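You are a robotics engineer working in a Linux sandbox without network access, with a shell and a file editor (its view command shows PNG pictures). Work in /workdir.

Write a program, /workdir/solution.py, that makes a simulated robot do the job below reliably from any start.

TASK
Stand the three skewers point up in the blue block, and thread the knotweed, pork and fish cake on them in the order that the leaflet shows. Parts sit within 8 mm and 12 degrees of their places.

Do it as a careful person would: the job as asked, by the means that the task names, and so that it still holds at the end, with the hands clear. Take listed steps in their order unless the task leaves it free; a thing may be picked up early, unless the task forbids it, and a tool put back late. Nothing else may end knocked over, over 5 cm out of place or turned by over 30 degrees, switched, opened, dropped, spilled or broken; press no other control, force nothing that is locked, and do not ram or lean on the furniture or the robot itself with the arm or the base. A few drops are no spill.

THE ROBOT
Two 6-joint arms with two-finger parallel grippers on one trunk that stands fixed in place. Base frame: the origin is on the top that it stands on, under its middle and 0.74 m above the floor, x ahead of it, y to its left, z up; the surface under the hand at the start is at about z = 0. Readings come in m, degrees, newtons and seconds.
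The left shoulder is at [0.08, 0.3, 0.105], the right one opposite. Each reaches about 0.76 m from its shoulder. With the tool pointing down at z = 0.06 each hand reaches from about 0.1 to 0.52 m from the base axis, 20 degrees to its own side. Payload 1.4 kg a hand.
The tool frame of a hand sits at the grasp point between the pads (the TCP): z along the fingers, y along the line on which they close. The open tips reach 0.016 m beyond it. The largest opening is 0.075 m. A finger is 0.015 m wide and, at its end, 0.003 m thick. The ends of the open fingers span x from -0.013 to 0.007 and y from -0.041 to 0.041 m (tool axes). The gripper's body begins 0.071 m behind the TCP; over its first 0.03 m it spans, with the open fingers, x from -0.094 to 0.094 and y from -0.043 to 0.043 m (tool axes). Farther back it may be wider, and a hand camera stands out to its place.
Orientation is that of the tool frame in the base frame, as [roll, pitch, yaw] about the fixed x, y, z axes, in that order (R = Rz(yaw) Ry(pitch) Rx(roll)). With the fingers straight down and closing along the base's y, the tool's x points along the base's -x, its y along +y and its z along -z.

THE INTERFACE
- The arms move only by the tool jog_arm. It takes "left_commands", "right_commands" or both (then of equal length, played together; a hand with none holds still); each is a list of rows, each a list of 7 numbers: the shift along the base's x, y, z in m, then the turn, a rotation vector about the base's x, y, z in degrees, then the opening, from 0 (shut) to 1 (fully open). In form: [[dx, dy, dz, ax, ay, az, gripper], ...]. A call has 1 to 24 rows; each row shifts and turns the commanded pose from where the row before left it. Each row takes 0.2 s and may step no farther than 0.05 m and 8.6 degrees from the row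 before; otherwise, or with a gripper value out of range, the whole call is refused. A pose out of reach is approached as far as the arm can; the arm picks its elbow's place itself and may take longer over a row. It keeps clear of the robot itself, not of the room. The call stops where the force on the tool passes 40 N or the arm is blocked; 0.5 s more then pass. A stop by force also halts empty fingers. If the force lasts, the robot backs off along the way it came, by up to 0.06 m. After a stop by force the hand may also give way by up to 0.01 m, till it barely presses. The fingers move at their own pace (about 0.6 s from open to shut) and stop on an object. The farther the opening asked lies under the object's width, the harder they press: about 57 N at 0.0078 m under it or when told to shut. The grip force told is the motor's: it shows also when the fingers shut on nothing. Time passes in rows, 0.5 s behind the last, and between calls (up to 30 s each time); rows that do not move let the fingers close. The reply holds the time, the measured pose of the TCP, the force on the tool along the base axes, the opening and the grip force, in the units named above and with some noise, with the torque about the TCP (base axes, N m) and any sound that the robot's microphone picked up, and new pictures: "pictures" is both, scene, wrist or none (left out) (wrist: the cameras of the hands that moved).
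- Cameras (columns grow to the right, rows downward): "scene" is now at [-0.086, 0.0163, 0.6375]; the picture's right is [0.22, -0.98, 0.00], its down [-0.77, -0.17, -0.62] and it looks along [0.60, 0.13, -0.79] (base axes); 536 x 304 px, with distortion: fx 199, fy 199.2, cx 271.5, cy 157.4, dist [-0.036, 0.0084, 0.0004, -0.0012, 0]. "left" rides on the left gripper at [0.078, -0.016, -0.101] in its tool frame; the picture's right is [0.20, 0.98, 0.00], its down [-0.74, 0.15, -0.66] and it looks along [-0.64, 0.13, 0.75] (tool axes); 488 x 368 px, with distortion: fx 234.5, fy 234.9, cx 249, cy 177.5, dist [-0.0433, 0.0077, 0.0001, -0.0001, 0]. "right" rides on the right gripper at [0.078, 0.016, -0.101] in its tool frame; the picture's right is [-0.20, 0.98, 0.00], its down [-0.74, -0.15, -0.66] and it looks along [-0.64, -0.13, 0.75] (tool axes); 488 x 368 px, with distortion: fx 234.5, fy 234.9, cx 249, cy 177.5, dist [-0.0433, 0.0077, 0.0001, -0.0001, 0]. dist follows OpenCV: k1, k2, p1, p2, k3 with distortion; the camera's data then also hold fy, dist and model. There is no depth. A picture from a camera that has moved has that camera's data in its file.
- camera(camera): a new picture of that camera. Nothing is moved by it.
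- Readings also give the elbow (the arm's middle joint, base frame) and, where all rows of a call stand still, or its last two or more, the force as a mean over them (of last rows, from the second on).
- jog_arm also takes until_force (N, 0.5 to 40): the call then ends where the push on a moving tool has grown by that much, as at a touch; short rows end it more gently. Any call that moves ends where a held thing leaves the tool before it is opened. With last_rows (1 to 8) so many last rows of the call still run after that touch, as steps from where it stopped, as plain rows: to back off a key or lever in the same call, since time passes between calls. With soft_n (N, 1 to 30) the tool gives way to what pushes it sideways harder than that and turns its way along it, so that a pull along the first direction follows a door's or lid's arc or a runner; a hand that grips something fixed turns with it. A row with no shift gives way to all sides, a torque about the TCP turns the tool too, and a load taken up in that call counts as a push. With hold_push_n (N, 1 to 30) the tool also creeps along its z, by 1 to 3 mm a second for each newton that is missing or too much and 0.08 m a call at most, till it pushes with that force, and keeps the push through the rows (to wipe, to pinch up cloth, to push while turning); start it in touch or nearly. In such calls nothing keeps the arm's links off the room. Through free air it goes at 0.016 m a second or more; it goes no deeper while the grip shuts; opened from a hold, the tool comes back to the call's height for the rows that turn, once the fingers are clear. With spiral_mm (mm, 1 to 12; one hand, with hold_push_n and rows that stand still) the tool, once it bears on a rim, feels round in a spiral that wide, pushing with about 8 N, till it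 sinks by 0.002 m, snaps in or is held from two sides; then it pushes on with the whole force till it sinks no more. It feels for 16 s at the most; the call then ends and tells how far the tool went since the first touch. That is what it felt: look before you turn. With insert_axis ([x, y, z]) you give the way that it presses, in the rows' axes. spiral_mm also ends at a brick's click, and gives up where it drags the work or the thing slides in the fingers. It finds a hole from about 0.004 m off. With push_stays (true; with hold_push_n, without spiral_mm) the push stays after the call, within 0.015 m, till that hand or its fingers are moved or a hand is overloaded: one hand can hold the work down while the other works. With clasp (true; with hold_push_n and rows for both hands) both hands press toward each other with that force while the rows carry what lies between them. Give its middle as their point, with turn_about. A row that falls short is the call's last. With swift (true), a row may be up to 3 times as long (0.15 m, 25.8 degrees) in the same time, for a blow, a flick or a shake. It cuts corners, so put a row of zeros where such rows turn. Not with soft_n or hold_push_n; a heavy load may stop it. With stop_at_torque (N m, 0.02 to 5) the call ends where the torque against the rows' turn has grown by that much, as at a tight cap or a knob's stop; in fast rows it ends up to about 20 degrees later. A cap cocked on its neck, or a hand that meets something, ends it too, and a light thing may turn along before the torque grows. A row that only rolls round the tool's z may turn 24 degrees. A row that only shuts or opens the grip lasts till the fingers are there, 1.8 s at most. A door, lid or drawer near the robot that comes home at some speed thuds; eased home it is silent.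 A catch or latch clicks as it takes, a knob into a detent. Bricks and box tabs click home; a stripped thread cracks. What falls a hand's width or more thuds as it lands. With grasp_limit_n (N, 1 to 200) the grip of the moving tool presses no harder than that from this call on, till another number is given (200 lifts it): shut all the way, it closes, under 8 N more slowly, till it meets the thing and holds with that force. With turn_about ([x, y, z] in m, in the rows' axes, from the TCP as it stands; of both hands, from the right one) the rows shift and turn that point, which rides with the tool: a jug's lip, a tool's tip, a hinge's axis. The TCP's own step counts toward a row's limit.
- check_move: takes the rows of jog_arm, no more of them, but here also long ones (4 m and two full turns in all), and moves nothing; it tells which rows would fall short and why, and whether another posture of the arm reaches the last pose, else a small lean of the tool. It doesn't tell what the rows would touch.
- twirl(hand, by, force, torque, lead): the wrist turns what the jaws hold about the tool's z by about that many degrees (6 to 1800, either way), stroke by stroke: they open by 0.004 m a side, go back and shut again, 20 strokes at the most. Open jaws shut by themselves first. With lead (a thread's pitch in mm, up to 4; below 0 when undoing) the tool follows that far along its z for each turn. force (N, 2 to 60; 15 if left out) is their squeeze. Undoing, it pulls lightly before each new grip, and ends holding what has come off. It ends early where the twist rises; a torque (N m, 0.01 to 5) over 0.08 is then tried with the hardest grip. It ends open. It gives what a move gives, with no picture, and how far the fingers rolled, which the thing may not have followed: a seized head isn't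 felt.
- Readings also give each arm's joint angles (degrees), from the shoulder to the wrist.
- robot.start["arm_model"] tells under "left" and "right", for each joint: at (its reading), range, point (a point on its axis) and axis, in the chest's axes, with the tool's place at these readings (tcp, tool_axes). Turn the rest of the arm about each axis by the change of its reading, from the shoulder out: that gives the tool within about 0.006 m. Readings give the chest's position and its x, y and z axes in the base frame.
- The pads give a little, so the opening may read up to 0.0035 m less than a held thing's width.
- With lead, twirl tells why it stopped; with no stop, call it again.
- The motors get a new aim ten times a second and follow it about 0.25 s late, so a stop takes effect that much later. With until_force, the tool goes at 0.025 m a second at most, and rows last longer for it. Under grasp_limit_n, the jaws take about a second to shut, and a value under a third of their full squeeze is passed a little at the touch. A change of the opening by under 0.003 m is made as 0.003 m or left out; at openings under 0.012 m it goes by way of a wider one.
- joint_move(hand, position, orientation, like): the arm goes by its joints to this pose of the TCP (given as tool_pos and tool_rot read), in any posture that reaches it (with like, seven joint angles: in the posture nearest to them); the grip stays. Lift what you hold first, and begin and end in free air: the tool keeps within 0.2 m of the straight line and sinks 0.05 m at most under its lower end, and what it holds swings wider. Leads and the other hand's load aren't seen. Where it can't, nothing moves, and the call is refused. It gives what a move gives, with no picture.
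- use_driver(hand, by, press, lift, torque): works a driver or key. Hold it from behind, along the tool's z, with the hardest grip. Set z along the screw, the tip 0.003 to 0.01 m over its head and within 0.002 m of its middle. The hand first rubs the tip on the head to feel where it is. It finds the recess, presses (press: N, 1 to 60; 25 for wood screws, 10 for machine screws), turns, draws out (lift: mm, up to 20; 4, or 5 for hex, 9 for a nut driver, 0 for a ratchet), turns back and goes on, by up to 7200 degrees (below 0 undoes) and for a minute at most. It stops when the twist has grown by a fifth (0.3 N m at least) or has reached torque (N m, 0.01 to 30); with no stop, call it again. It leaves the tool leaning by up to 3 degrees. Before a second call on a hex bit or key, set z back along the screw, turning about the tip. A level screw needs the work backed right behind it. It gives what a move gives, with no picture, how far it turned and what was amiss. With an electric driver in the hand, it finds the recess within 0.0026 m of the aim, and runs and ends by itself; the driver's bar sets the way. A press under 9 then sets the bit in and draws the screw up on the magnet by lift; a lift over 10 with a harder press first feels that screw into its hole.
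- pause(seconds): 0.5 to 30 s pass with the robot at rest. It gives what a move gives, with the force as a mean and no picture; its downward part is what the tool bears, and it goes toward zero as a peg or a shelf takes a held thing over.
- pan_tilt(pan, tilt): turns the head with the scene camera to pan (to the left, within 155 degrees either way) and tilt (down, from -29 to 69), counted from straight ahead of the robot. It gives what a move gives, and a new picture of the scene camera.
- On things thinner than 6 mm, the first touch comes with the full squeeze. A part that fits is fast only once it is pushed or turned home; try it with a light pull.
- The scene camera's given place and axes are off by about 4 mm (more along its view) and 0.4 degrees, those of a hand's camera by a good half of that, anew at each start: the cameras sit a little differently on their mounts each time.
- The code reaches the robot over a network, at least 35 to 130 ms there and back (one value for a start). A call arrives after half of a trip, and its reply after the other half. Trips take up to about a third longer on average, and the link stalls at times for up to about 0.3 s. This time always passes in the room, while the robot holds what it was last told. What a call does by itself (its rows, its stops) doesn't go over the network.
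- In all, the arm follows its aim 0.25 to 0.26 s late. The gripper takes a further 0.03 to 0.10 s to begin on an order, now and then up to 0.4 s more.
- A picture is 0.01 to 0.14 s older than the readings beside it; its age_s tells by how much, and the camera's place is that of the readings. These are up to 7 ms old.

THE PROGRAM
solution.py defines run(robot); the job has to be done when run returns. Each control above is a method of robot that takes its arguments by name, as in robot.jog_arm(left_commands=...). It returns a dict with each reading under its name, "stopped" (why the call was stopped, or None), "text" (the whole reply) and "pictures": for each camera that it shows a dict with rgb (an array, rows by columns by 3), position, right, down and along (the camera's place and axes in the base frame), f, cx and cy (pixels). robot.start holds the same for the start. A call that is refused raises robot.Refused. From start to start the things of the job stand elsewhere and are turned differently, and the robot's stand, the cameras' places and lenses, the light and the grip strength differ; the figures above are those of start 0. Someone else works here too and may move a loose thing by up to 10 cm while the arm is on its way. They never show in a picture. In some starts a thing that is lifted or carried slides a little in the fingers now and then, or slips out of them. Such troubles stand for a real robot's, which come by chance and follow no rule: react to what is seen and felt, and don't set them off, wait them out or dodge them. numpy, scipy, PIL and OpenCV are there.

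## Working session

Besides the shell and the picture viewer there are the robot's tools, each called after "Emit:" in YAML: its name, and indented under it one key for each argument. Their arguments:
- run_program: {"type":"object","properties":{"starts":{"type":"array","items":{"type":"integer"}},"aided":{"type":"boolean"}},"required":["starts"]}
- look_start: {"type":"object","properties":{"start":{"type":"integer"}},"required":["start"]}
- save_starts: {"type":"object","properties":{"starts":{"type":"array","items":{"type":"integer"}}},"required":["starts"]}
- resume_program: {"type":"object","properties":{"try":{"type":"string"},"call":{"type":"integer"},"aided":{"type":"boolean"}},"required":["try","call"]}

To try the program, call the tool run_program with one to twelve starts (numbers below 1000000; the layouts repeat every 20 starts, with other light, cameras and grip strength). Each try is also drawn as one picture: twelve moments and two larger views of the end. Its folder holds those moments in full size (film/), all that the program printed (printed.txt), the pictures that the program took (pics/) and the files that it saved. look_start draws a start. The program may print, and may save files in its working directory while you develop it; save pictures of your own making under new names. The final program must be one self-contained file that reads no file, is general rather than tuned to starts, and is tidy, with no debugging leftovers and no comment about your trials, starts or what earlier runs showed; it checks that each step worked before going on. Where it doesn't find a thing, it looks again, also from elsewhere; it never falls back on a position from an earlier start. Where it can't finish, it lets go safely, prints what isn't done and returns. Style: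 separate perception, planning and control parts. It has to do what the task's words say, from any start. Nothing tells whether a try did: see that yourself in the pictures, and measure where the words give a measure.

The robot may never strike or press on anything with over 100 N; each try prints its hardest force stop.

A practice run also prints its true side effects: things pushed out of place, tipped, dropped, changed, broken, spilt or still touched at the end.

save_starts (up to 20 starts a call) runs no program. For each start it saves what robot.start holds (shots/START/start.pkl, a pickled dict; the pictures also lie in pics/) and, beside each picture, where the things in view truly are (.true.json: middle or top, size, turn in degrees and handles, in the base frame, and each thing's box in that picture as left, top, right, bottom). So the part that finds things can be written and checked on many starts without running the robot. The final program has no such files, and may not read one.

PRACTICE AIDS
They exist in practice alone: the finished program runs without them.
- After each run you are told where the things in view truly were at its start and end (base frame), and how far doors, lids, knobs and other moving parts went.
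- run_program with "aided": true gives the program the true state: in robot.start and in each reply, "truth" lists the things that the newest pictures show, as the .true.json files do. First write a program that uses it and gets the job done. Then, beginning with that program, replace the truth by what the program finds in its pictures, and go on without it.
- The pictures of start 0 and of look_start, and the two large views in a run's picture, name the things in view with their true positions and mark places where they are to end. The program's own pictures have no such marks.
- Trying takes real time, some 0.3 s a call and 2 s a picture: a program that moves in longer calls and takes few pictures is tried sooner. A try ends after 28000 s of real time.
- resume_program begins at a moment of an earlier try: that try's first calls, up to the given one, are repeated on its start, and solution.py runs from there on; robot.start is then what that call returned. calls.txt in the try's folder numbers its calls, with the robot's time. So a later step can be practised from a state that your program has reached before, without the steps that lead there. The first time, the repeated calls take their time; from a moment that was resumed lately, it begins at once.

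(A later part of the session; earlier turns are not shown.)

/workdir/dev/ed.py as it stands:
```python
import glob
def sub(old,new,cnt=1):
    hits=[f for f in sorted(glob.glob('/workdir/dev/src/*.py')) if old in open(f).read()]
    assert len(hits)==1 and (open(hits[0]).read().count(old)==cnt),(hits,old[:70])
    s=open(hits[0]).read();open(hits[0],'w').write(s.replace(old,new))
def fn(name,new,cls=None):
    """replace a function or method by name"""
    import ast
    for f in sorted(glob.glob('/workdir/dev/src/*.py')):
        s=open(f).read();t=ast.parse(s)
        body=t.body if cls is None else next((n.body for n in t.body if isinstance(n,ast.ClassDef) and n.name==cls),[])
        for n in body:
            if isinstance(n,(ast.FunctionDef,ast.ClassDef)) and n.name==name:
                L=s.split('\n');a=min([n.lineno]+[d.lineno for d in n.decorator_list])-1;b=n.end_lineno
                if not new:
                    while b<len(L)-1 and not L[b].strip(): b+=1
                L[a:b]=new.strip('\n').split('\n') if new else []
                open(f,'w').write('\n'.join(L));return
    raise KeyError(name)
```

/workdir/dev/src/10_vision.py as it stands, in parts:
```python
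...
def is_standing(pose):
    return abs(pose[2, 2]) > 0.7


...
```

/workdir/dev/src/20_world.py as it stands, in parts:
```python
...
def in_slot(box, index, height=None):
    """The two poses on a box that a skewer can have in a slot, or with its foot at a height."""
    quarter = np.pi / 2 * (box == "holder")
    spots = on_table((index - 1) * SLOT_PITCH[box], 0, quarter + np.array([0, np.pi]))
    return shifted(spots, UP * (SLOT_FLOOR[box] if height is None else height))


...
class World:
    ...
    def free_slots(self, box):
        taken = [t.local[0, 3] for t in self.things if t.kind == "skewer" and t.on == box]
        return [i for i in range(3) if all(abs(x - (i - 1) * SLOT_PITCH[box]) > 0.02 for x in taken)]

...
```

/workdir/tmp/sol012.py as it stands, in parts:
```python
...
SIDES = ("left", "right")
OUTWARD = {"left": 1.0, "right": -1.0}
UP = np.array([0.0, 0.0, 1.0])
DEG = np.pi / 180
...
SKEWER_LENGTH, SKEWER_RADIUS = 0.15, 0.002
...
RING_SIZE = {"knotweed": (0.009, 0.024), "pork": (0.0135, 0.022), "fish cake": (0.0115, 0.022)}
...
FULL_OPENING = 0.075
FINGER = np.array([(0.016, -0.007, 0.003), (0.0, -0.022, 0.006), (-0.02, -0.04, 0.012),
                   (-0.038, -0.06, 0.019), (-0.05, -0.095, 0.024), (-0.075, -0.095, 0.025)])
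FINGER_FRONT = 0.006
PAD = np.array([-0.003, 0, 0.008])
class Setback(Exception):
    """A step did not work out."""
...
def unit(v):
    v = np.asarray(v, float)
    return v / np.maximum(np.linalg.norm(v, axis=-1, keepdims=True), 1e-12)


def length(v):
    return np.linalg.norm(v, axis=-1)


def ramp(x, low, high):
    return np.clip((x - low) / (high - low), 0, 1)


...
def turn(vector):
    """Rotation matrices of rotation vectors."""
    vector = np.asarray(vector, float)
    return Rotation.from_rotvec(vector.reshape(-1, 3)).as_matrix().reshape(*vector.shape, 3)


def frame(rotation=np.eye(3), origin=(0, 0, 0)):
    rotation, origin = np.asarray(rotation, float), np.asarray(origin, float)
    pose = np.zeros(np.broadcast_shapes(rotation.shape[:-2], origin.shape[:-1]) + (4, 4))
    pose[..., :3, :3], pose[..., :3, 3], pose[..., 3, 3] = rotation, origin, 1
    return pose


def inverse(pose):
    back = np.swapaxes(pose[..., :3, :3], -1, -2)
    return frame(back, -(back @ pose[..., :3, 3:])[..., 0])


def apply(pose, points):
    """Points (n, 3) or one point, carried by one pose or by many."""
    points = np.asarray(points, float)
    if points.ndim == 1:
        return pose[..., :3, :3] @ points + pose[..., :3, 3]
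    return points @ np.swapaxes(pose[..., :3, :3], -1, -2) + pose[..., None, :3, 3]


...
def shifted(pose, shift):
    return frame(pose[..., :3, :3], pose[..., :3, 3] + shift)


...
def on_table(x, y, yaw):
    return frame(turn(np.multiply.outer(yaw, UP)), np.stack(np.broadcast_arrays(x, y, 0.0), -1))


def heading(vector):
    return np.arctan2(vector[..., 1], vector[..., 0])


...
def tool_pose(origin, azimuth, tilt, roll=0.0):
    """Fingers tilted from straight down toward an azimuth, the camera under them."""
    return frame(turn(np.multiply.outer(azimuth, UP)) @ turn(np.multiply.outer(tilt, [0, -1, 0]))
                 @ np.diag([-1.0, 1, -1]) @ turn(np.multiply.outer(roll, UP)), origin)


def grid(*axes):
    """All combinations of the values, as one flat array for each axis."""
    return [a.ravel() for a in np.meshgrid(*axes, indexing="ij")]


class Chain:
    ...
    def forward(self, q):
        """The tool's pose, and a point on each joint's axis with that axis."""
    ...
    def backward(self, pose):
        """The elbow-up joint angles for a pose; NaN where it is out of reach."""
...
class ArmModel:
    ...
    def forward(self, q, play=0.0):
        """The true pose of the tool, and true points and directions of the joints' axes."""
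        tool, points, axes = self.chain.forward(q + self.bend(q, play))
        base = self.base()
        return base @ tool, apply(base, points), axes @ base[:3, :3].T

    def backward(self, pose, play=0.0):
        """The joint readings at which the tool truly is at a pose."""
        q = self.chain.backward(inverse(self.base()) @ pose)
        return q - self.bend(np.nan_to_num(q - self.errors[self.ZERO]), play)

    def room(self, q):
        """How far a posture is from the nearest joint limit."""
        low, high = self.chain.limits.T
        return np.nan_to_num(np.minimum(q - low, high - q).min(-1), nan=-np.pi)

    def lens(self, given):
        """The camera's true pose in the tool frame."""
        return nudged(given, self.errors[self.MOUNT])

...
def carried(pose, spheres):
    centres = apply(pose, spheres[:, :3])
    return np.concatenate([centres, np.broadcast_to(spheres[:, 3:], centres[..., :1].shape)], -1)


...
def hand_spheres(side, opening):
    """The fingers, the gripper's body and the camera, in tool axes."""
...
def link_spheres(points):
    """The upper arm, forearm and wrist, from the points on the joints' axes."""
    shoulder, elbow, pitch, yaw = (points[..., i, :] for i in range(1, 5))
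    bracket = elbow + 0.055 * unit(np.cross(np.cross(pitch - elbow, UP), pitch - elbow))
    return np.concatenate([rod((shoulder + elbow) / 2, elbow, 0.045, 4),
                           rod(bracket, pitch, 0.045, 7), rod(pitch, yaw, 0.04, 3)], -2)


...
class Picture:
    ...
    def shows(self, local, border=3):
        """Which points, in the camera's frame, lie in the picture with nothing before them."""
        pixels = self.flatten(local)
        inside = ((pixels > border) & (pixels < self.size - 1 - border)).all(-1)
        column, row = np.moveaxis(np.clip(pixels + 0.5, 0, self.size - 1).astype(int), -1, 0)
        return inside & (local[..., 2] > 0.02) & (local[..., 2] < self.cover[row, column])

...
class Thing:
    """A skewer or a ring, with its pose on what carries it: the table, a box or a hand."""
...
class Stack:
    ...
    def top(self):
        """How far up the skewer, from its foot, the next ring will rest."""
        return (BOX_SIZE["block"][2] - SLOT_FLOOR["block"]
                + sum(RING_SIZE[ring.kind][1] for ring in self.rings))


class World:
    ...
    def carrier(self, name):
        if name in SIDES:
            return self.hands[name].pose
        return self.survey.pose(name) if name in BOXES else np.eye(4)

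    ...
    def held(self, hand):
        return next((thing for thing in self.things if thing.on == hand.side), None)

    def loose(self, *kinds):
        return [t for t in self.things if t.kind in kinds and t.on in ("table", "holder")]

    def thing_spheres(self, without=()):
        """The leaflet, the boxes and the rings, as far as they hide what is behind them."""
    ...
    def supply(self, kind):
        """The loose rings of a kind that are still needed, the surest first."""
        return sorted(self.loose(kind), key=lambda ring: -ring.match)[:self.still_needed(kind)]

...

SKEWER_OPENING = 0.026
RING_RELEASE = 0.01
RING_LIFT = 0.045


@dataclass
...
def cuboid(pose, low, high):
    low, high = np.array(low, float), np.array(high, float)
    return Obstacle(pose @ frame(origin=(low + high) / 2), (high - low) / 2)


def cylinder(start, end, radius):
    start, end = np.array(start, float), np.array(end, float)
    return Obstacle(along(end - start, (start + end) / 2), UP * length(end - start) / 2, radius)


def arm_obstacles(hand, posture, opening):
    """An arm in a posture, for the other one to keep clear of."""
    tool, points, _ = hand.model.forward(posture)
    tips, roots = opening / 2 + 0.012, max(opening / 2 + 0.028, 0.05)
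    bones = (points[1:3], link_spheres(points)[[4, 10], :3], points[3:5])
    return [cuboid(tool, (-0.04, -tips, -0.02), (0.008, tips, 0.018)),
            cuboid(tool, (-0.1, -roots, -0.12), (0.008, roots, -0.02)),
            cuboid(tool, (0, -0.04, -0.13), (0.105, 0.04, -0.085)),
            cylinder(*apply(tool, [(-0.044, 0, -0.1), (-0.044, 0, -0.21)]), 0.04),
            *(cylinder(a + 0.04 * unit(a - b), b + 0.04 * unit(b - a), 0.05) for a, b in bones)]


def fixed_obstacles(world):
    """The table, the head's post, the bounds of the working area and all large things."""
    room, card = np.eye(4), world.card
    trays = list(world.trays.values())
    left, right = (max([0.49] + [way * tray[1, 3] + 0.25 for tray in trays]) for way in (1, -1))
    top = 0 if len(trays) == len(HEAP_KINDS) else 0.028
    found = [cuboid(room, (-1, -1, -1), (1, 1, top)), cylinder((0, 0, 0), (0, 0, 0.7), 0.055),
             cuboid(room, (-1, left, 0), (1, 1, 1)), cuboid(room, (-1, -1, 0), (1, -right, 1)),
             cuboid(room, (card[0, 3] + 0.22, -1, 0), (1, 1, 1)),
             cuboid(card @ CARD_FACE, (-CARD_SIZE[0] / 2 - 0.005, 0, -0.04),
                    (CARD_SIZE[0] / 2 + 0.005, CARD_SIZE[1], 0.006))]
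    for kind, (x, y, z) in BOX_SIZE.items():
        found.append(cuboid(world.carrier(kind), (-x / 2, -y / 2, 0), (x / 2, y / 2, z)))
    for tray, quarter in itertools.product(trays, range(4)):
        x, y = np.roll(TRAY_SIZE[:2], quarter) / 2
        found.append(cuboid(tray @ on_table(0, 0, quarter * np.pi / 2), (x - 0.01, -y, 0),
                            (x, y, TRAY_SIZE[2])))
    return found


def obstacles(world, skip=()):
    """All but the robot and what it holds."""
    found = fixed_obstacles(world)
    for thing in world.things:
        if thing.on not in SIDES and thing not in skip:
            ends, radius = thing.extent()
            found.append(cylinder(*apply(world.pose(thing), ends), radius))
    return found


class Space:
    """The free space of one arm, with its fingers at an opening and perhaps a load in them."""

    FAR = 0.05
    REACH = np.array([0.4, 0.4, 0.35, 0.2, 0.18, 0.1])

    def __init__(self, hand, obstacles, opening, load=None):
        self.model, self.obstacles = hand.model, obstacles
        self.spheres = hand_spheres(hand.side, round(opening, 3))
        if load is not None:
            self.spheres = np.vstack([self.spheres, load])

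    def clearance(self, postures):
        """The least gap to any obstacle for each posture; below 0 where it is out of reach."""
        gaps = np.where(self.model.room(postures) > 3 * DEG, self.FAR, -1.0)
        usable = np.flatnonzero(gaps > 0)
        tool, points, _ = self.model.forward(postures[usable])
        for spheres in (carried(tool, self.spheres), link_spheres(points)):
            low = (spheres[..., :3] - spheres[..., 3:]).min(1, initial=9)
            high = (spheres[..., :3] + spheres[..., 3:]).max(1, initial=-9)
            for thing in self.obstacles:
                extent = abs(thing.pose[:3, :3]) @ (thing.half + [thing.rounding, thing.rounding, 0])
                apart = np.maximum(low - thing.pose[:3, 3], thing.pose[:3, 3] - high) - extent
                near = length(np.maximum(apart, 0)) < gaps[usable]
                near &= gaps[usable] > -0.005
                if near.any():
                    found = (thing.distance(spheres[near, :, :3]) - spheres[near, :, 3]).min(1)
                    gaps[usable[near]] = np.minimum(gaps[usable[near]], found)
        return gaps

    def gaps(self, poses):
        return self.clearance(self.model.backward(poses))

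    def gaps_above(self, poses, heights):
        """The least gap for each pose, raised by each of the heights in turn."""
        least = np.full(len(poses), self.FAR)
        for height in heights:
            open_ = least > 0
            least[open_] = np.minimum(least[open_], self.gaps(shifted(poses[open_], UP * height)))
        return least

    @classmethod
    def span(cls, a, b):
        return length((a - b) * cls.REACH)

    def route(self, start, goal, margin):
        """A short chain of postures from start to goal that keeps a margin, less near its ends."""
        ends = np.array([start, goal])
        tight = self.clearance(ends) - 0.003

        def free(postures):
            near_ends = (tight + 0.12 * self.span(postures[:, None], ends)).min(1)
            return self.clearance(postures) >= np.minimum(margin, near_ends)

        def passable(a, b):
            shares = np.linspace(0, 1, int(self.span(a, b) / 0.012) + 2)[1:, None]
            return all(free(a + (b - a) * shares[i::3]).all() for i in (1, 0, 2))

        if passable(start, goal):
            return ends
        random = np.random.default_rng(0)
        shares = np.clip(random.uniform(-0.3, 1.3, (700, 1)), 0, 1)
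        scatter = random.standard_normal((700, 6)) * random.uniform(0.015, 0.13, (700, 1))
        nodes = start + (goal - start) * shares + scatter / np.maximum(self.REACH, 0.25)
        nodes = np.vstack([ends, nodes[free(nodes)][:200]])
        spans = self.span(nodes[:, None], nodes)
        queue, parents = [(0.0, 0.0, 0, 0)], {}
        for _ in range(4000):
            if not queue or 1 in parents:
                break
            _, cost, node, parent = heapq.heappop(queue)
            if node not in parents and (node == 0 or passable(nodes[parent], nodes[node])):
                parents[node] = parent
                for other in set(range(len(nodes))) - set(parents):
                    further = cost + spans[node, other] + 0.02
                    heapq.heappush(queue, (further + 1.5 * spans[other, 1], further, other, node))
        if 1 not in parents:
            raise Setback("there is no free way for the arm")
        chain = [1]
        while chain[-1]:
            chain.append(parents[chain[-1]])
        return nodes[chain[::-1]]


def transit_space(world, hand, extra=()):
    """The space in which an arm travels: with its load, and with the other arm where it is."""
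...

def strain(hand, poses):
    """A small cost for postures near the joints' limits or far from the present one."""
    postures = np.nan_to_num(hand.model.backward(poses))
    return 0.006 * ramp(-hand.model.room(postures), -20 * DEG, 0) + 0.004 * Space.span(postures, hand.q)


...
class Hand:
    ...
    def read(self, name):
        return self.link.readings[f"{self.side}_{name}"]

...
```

```bash
cd /workdir; grep -n "def find_tray" -A22 tmp/sol012.py | sed -n '14,22p'; cat > /tmp/e1.py <<'E'
import sys; sys.path.insert(0,'/workdir/dev')
from ed import *
sub('''SKEWER_OPENING = 0.026
RING_RELEASE = 0.01
RING_LIFT = 0.045
''','''SKEWER_OPENING = 0.026
RING_RELEASE = 0.01
RING_LIFT = 0.045
UNFIT = -1.0
''')
sub("cylinder((0, 0, 0), (0, 0, 0.7), 0.055)","cylinder((0, 0, 0), (0, 0, 0.7), 0.085)")
fn('obstacles','''
def obstacles(world, skip=()):
    """All but the robot and what it holds. While a skewer is missing, it may be in any slot."""
    things = [thing for thing in world.things if thing.on not in SIDES and thing not in skip]
    if world.lacks_skewer():
        things += [Thing("skewer", box, in_slot(box, i)[0])
                   for box in BOXES for i in world.free_slots(box)]
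    found = fixed_obstacles(world)
    for thing in things:
        ends, radius = thing.extent()
        found.append(cylinder(*apply(world.pose(thing), ends), radius))
    return found


def leeway(hand, postures):
    """How far postures are from the joints' limits, and from the hand meeting its own arm."""
    tool, points, _ = hand.model.forward(np.nan_to_num(postures))
    spheres = hand_spheres(hand.side, FULL_OPENING)
    spheres = carried(tool, spheres[spheres[:, 3] >= 0.015])
    least = 0.2 * (hand.model.room(postures) - 3 * DEG)
    foot = points[:, :1] * [1, 1, 0]
    for start, end, radius in ((foot, foot + 0.14 * UP, 0.05), (points[:, 1:2], points[:, 2:3], 0.04)):
        offsets, run = spheres[..., :3] - start, end - start
        share = np.clip((offsets * run).sum(-1) / length(run) ** 2, 0, 1)
        gaps = length(offsets - share[..., None] * run) - spheres[..., 3] - radius
        least = np.minimum(least, 2 * (gaps.min(1) - 0.03))
    return least


def span(a, b):
    """Roughly how far the hand moves between two postures."""
    return length((a - b) * JOINT_REACH)


def strain(hand, poses):
    """A small cost for postures that are cramped, far away, or like one that has failed."""
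    postures = np.nan_to_num(hand.model.backward(poses))
    cost = 0.006 * ramp(-leeway(hand, postures), -0.06, 0) + 0.004 * span(postures, hand.q)
    for posture in hand.shunned:
        cost += 0.03 * ramp(-span(postures, posture), -0.08, -0.02)
    return cost
''')
sub("UNFIT = -1.0\n","JOINT_REACH = np.array([0.4, 0.4, 0.35, 0.2, 0.18, 0.1])\nUNFIT = -1.0\n")
fn('Space','''
class Space:
    """The free space of one arm, with its fingers at an opening and perhaps a load in them."""

    FAR = 0.05

    def __init__(self, hand, obstacles, opening, load=None):
        self.hand, self.obstacles = hand, obstacles
        self.spheres = hand_spheres(hand.side, round(opening, 3))
        if load is not None:
            self.spheres = np.vstack([self.spheres, load])

    def clearance(self, postures):
        """The least gap to any obstacle for each posture."""
        gaps = np.full(len(postures), self.FAR)
        tool, points, _ = self.hand.model.forward(postures)
        for spheres in (carried(tool, self.spheres), link_spheres(points)):
            low = (spheres[..., :3] - spheres[..., 3:]).min(1)
            high = (spheres[..., :3] + spheres[..., 3:]).max(1)
            for thing in self.obstacles:
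                extent = abs(thing.pose[:3, :3]) @ (thing.half + [thing.rounding, thing.rounding, 0])
                apart = np.maximum(low - thing.pose[:3, 3], thing.pose[:3, 3] - high) - extent
                near = length(np.maximum(apart, 0)) < gaps
                if near.any():
                    found = thing.distance(spheres[near, :, :3]) - spheres[near, :, 3]
                    gaps[near] = np.minimum(gaps[near], found.min(1))
        return gaps

    def gaps(self, poses, heights=(0,)):
        """The least gap for each pose, raised by each of the heights; below 0 if out of reach."""
        least = np.full(len(poses), self.FAR)
        for height in heights:
            postures = self.hand.model.backward(shifted(poses, UP * height))
            least[leeway(self.hand, postures) < 0] = UNFIT
            usable = least > 0
            least[usable] = np.minimum(least[usable], self.clearance(postures[usable]))
        return least

    def best_free(self, poses, rating, margin):
        """The best rated of the poses that keep a margin."""
        for batch in np.array_split(poses[np.argsort(-rating)], len(poses) // 200 + 1):
            free = batch[self.gaps(batch) >= margin]
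            if len(free):
                return free[0]
        raise Setback(f"there is no free place for the {self.hand.side} hand")

    def route(self, start, goal, margin):
        """Postures that lead from start to goal, with the margin or as much of it as can be."""
        random = np.random.default_rng(0)
        for share in (1, 0.6, 0.6, 0.3):
            postures = self.search(np.array([start, goal]), share * margin, random)
            if postures is not None:
                return postures
        raise Setback(f"there is no free way for the {self.hand.side} arm")

    def search(self, ends, margin, random):
        """A short chain of postures between two ends, near which it may be as tight as they are."""
        tight, cramped = self.clearance(ends) - 0.003, leeway(self.hand, ends) - 0.003

        def free(postures):
            away = 0.12 * span(postures[:, None], ends)
            return ((leeway(self.hand, postures) >= np.minimum((cramped + away).min(1), 0))
                    & (self.clearance(postures) >= np.minimum((tight + away).min(1), margin)))

        def passable(a, b):
            shares = np.linspace(0, 1, int(span(a, b) / 0.012) + 2)[1:, None]
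            return all(free(a + (b - a) * shares[i::3]).all() for i in (1, 0, 2))

        if passable(*ends):
            return ends[1:]
        shares = np.clip(random.uniform(-0.3, 1.3, (700, 1)), 0, 1)
        scatter = random.standard_normal((700, 6)) * random.uniform(0.015, 0.13, (700, 1))
        nodes = ends[0] + (ends[1] - ends[0]) * shares + scatter / np.maximum(JOINT_REACH, 0.25)
        nodes = np.vstack([ends, nodes[free(nodes)][:200]])
        spans = span(nodes[:, None], nodes)
        queue, chains = [(0.0, 0.0, 0, 0)], {}
        for _ in range(3000):
            if not queue:
                break
            _, cost, node, parent = heapq.heappop(queue)
            if node not in chains and (node == 0 or passable(nodes[parent], nodes[node])):
                chains[node] = chains[parent] + [node] if node else []
                if node == 1:
                    return nodes[chains[node]]
                for other in set(range(len(nodes))) - set(chains):
                    further = cost + spans[node, other] + 0.02
                    heapq.heappush(queue, (further + 1.5 * spans[other, 1], further, other, node))
        return None
''')
s=open('/workdir/dev/src/30_plan.py').read()
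i=s.index('def strain(hand, poses):\n    """A small cost for postures near')
s=s[:i]+'''def is_in_the_way(other, hand, poses):
    """Whether the other arm is near some poses of a hand, or near its way to the first."""
    postures = hand.model.backward(poses)
    postures = np.vstack([np.linspace(hand.q, postures[0], 12)[1:], postures])
    space = Space(hand, arm_obstacles(other, other.q, other.opening), FULL_OPENING)
    return space.clearance(np.nan_to_num(postures)).min() < 0.035


def plan_rest(world, hand):
    """A pose high over the arm's own side, clear of the middle of the table."""
    way = OUTWARD[hand.side]
    x, y, z, azimuth = grid([0.24, 0.28], [0.31, 0.35, 0.39], [0.21, 0.25, 0.29],
                            DEG * np.arange(0, 31, 10))
    poses = tool_pose(np.c_[x, way * y, z], way * azimuth, 15 * DEG + 3.5 * (z - 0.19))
    rating = transit_space(world, hand).gaps(poses) + 0.03 * y - 0.02 * z - strain(hand, poses)
    return poses[rating.argmax()]


def viewpoints(hand, target, distances, gazes):
    """Easy tool poses that show a point to the hand's camera; also the camera's places.

    A gaze is the angle from the tool's z, toward the fingers, at which the point is seen.
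    """
    outward = heading(target - hand.model.chain.points[0])
    azimuth, tilt, roll, distance, gaze = grid(
        outward + DEG * np.arange(-135, 136, 15), DEG * np.arange(-20, 71, 10),
        DEG * np.arange(-90, 91, 30), distances, gazes)
    poses = tool_pose(target, azimuth, tilt, roll)
    seen_at = hand.lens[:3, 3] + distance[:, None] * np.c_[-np.sin(gaze), 0 * gaze, np.cos(gaze)]
    poses = shifted(poses, -np.einsum("kij,kj->ki", poses[:, :3, :3], seen_at))
    poses = poses[leeway(hand, hand.model.backward(poses)) > 0.02]
    return poses, apply(poses, hand.lens[:3, 3])


def share_in_sight(eyes, points, spheres):
    """For each eye, the share of the points that no sphere hides."""
    shares = np.zeros(len(eyes))
    for point in points:
        offsets, rays = spheres[:, :3] - point, unit(eyes - point)
        ahead = rays @ offsets.T
        cut = (offsets ** 2).sum(1) - ahead ** 2 < spheres[:, 3] ** 2
        shares += ~(cut & (ahead > spheres[:, 3]) & (ahead < length(eyes - point)[:, None])).any(1)
    return shares / len(points)


def plan_novel_view(world, hand, used):
    """A pose that shows block and holder, in a posture as unlike the used ones as can be."""
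    target = (2 * world.carrier("block") + world.carrier("holder"))[:3, 3] / 3 + 0.03 * UP
    poses, eyes = viewpoints(hand, target, [0.2, 0.25, 0.3], [0.3])
    postures = hand.model.backward(poses)
    novelty = [length((postures - q) * [2, 1, 1, 1, 1.5, 0.6]) for q in used]
    rating = np.minimum(np.min(novelty, 0), 1.5) if used else -span(postures, hand.q)
    rating -= 100 * strain(hand, poses) + 2 * ramp(unit(target - eyes)[:, 2], -0.6, -0.3)
    return transit_space(world, hand).best_free(poses, rating, 0.048 if len(used) < 2 else 0.032)


def plan_view(world, hand, points, distance, direction, tried=()):
    """A pose that shows some points, along a direction if it can, unlike the tried eyes."""
    target = np.mean(points, 0)
    poses, eyes = viewpoints(hand, target, distance * np.array([0.85, 1, 1.25]), [0.3, 0.45])
    rating = unit(target - eyes) @ unit(direction) - abs(length(target - eyes) / distance - 1)
    rating += 2 * hand.sight.shows(apply(inverse(poses @ hand.lens), points), 10).mean(1)
    rating += share_in_sight(eyes, points, world.spheres(hand)) - 30 * strain(hand, poses)
    for eye in tried:
        rating -= ramp(-length(eyes - eye), -0.12, 0)
    return transit_space(world, hand).best_free(poses, rating, 0.025)


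def plan_watch(world, hand, worker_poses, points):
    """A pose from which one hand's camera sees the other's work from the side."""
    worker, target = world.other(hand), np.mean(points, 0)
    poses, eyes = viewpoints(hand, target, [0.18, 0.22, 0.27, 0.33, 0.4], [0.3, 0.5, 0.7])
    fingers = hand_spheres(worker.side, round(worker.opening, 3))
    hiding = np.vstack([carried(worker_poses[0], fingers), world.thing_spheres(SIDES)])
    sight = unit(target - eyes)
    own = unit((target - apply(worker_poses[0], worker.lens[:3, 3])) * [1, 1, 0])
    across = abs(np.cross(unit(sight * [1, 1, 0]), own)[:, 2])
    rating = 2 * share_in_sight(eyes, points, hiding) + 1.5 * np.minimum(across, 0.85)
    rating += 2 * hand.sight.shows(apply(inverse(poses @ hand.lens), points), 25).mean(1)
    rating -= 3 * length(target - eyes) + 1.5 * abs(sight[:, 2] + 0.5) + 50 * strain(hand, poses)
    reserved = [part for posture in worker.model.backward(worker_poses)
                for part in arm_obstacles(worker, posture, worker.opening + 0.02)]
    return transit_space(world, hand, reserved).best_free(poses, rating, 0.022)


@dataclass
class Pick:
    """How to take a thing: the tool's pose in its frame, the opening, the height to come from."""
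    rating: float
    hand: "Hand"
    thing: Thing
    grasp: np.ndarray
    opening: float
    lift: float


@dataclass
class Planting:
    """Where a skewer is to stand: a box, and its pose on that."""
    rating: float
    box: str
    local: np.ndarray


@dataclass
class Threading:
    """A ring's poses on a skewer: just over the point, and as far down as the hand is free."""
    rating: float
    over: np.ndarray
    down: np.ndarray


def best_of(options, complaint):
    options = [option for option in options if option.rating > UNFIT / 2]
    if not options:
        raise Setback(complaint)
    return max(options, key=lambda option: option.rating)


def skewer_ease(hand, around, poses, least, start=0.0):
    """Rates tool poses at which a skewer is taken or left, by the gaps on the way in and out."""
    gaps = Space(hand, around, SKEWER_OPENING).gaps(poses, (start, 0.035, 0.07))
    return np.where(gaps > least, np.minimum(gaps, 0.015) - strain(hand, poses), UNFIT)


def plantings(world, hand, skewer, grasps, boxes, least):
    """Each way to stand a skewer in a free slot, rated for each grasp; the holder is a detour."""
    around = obstacles(world, [skewer])
    for box in boxes:
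        for local in (pose for slot in world.free_slots(box) for pose in in_slot(box, slot)):
            ease = skewer_ease(hand, around, world.carrier(box) @ local @ grasps, least)
            yield ease - 0.05 * (box == "holder"), box, local


def plan_planting(world, hand, boxes):
    skewer = world.held(hand)
    ways = plantings(world, hand, skewer, inverse(skewer.local)[None], boxes, 0.002)
    return best_of([Planting(ease[0], box, local) for ease, box, local in ways],
                   "the skewer cannot go into a slot as it is held")


def skewer_grasps(pose):
    """Tool poses in the frame of a standing or lying skewer, their merits, and the lifts."""
    if is_standing(pose):
        azimuth, tilt, depth = grid(DEG * np.arange(0, 360, 15), DEG * np.arange(5, 46, 10),
                                    [0.025, 0.04])
        grasps = tool_pose(np.outer(SKEWER_LENGTH - depth, UP), azimuth, tilt)
        grasps = grasps @ frame(origin=-PAD * [1, 0, 0])
        return grasps, 0.1 * depth - 0.005 * abs(tilt - 15 * DEG), depth + 0.035
    flip, tilt, depth = grid([0, np.pi], DEG * np.arange(-35, 36, 5), [0.02, 0.035, 0.05, 0.07])
    tips = apply(pose, np.outer(SKEWER_LENGTH - depth, UP))
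    tips[:, 2] += FINGER_FRONT * abs(np.sin(tilt)) - 1.5 * SKEWER_RADIUS
    poses = tool_pose(tips, heading(pose[:3, 2]) + flip, tilt) @ frame(origin=-UP * FINGER[0, 0])
    return inverse(pose) @ poses, 0.1 * depth - 0.01 * abs(tilt), np.full(len(poses), 0.05)


def plan_skewer_pick(world):
    """The best way to take a loose skewer so that it can be stood up; a lying one comes first."""
    lying = [skewer for skewer in world.loose("skewer") if skewer.on == "table"]
    boxes, least, start = (BOXES, 0, 0.005) if lying else (["block"], 0.004, 0)
    options = []
    for hand, skewer in itertools.product(world.hands.values(), lying or world.loose("skewer")):
        pose = world.pose(skewer)
        grasps, rating, lifts = skewer_grasps(pose)
        rating += skewer_ease(hand, obstacles(world, [skewer]), pose @ grasps, least, start)
        usable = rating > UNFIT / 2
        ways = plantings(world, hand, skewer, grasps[usable], boxes, 0.004)
        rating[usable] += np.max([ease for ease, _, _ in ways], 0)
        best = rating.argmax()
        options.append(Pick(rating[best], hand, skewer, grasps[best], SKEWER_OPENING, lifts[best]))
    return best_of(options, "no skewer can be taken for a free slot")


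def plan_threading(world, hand, stack, kind, grasp):
    """The best way to put a ring on a stack, given the tool's pose in the ring's frame."""
    radius, height = RING_SIZE[kind]
    skewer = world.pose(stack.skewer)
    levels = np.linspace(SKEWER_LENGTH + height / 2 + 0.01, stack.top() + height / 2 + 0.002, 20)
    spin, flip = grid(DEG * np.arange(0, 360, 10), [0, np.pi])
    rings = on_table(0, 0, spin) @ frame(turn(np.outer(flip, [1, 0, 0])), levels[0] * UP)
    space = Space(hand, obstacles(world), 2 * radius + RING_RELEASE)
    rings = rings[space.gaps(skewer @ rings @ grasp, (0, 0.015)) > 0.006]
    if not len(rings):
        return Threading(UNFIT, None, None)
    ways = shifted(rings[:, None], np.outer(levels - levels[0], UP))
    gaps = space.gaps((skewer @ ways @ grasp).reshape(-1, 4, 4)).reshape(len(rings), -1)
    gaps = np.minimum.accumulate(gaps, 1)
    reached = (gaps > 0.004).sum(1) - 1
    rating = -0.15 * (levels[reached] - levels[-1]) - strain(hand, skewer @ rings @ grasp)
    rating += 0.5 * np.minimum(gaps[np.arange(len(rings)), reached // 2], 0.01)
    rating[levels[reached] > max(SKEWER_LENGTH - height, levels[-1] + 0.01)] = UNFIT
    best = rating.argmax()
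    return Threading(rating[best], rings[best], ways[best, reached[best]])


def ring_grasps(pose):
    """For each way of holding a ring that stands or lies, the tool poses that give it."""
    if is_standing(pose):
        azimuths, tilts, above = DEG * np.arange(0, 360, 10), (10, 20, 30), 0.004
    else:
        azimuths, tilts, above = heading(pose[:3, 2]) + np.array([0, np.pi]), (-25, -15, -5, 5), 0.002
    for tilt in tilts:
        yield tilt, tool_pose(pose[:3, 3] + UP * above, azimuths, tilt * DEG) @ frame(origin=-PAD)


def ring_gaps(world, hand, ring, poses, opening):
    """The gaps on the way down to a loose ring; the fingers may come close to the table."""
    around = obstacles(world, [ring])[1:] + [cuboid(np.eye(4), (-1, -1, -1), (1, 1, -0.004))]
    return Space(hand, around, opening).gaps(poses, (0, 0.015, RING_LIFT))


def plan_ring_pick(world, stack, kind):
    """The best way to take a ring of a kind so that it can be threaded on a stack."""
    options, threadings = [], {}
    for hand, ring in itertools.product(world.hands.values(), world.supply(kind)):
        merit = 0.01 * is_standing(ring.local) + 0.02 * min(ring.match - 0.6, 0)
        merit += 0.01 * np.clip(OUTWARD[hand.side] * ring.local[1, 3] / 0.1, -1, 0)
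        for (tilt, poses), slack in itertools.product(ring_grasps(ring.local), (0.012, 0.007)):
            opening = 2 * RING_SIZE[kind][0] + slack
            gaps = ring_gaps(world, hand, ring, poses, opening)
            ease = np.minimum(gaps, 0.005) + 3 * np.minimum(gaps, 0) + slack / 3 - strain(hand, poses)
            ease[gaps <= 0] = UNFIT
            grasp = inverse(ring.local) @ poses[ease.argmax()]
            if ease.max() > UNFIT:
                if (hand, tilt) not in threadings:
                    threadings[hand, tilt] = plan_threading(world, hand, stack, kind, grasp).rating
                rating = merit + ease.max() + threadings[hand, tilt]
                options.append(Pick(rating, hand, ring, grasp, opening, RING_LIFT))
    return best_of(options, f"no {kind} can be taken for its skewer")
'''
s=s.replace(" + 3 * np.minimum(gaps, 0) + slack"," + slack")
open('/workdir/dev/src/30_plan.py','w').write(s)
E
python3 /tmp/e1.py
```

```text
710-        return total
711-
712-    start = np.r_[middle[:2], np.pi / 2]
713-    return on_table(*start + search(score, np.diag([0.02, 0.02, 15 * DEG]), (3, 3, 2, 2, 1, 1), 600))
714-
715-
716-def drawn_rings(card):
717-    """Where the leaflet draws the rings of the finished stacks, stack by stack from below."""
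718-    spots = DRAWN_STACKS[:, None] + np.arange(LAYERS)[:, None] * DRAWN_RING_STEP
```

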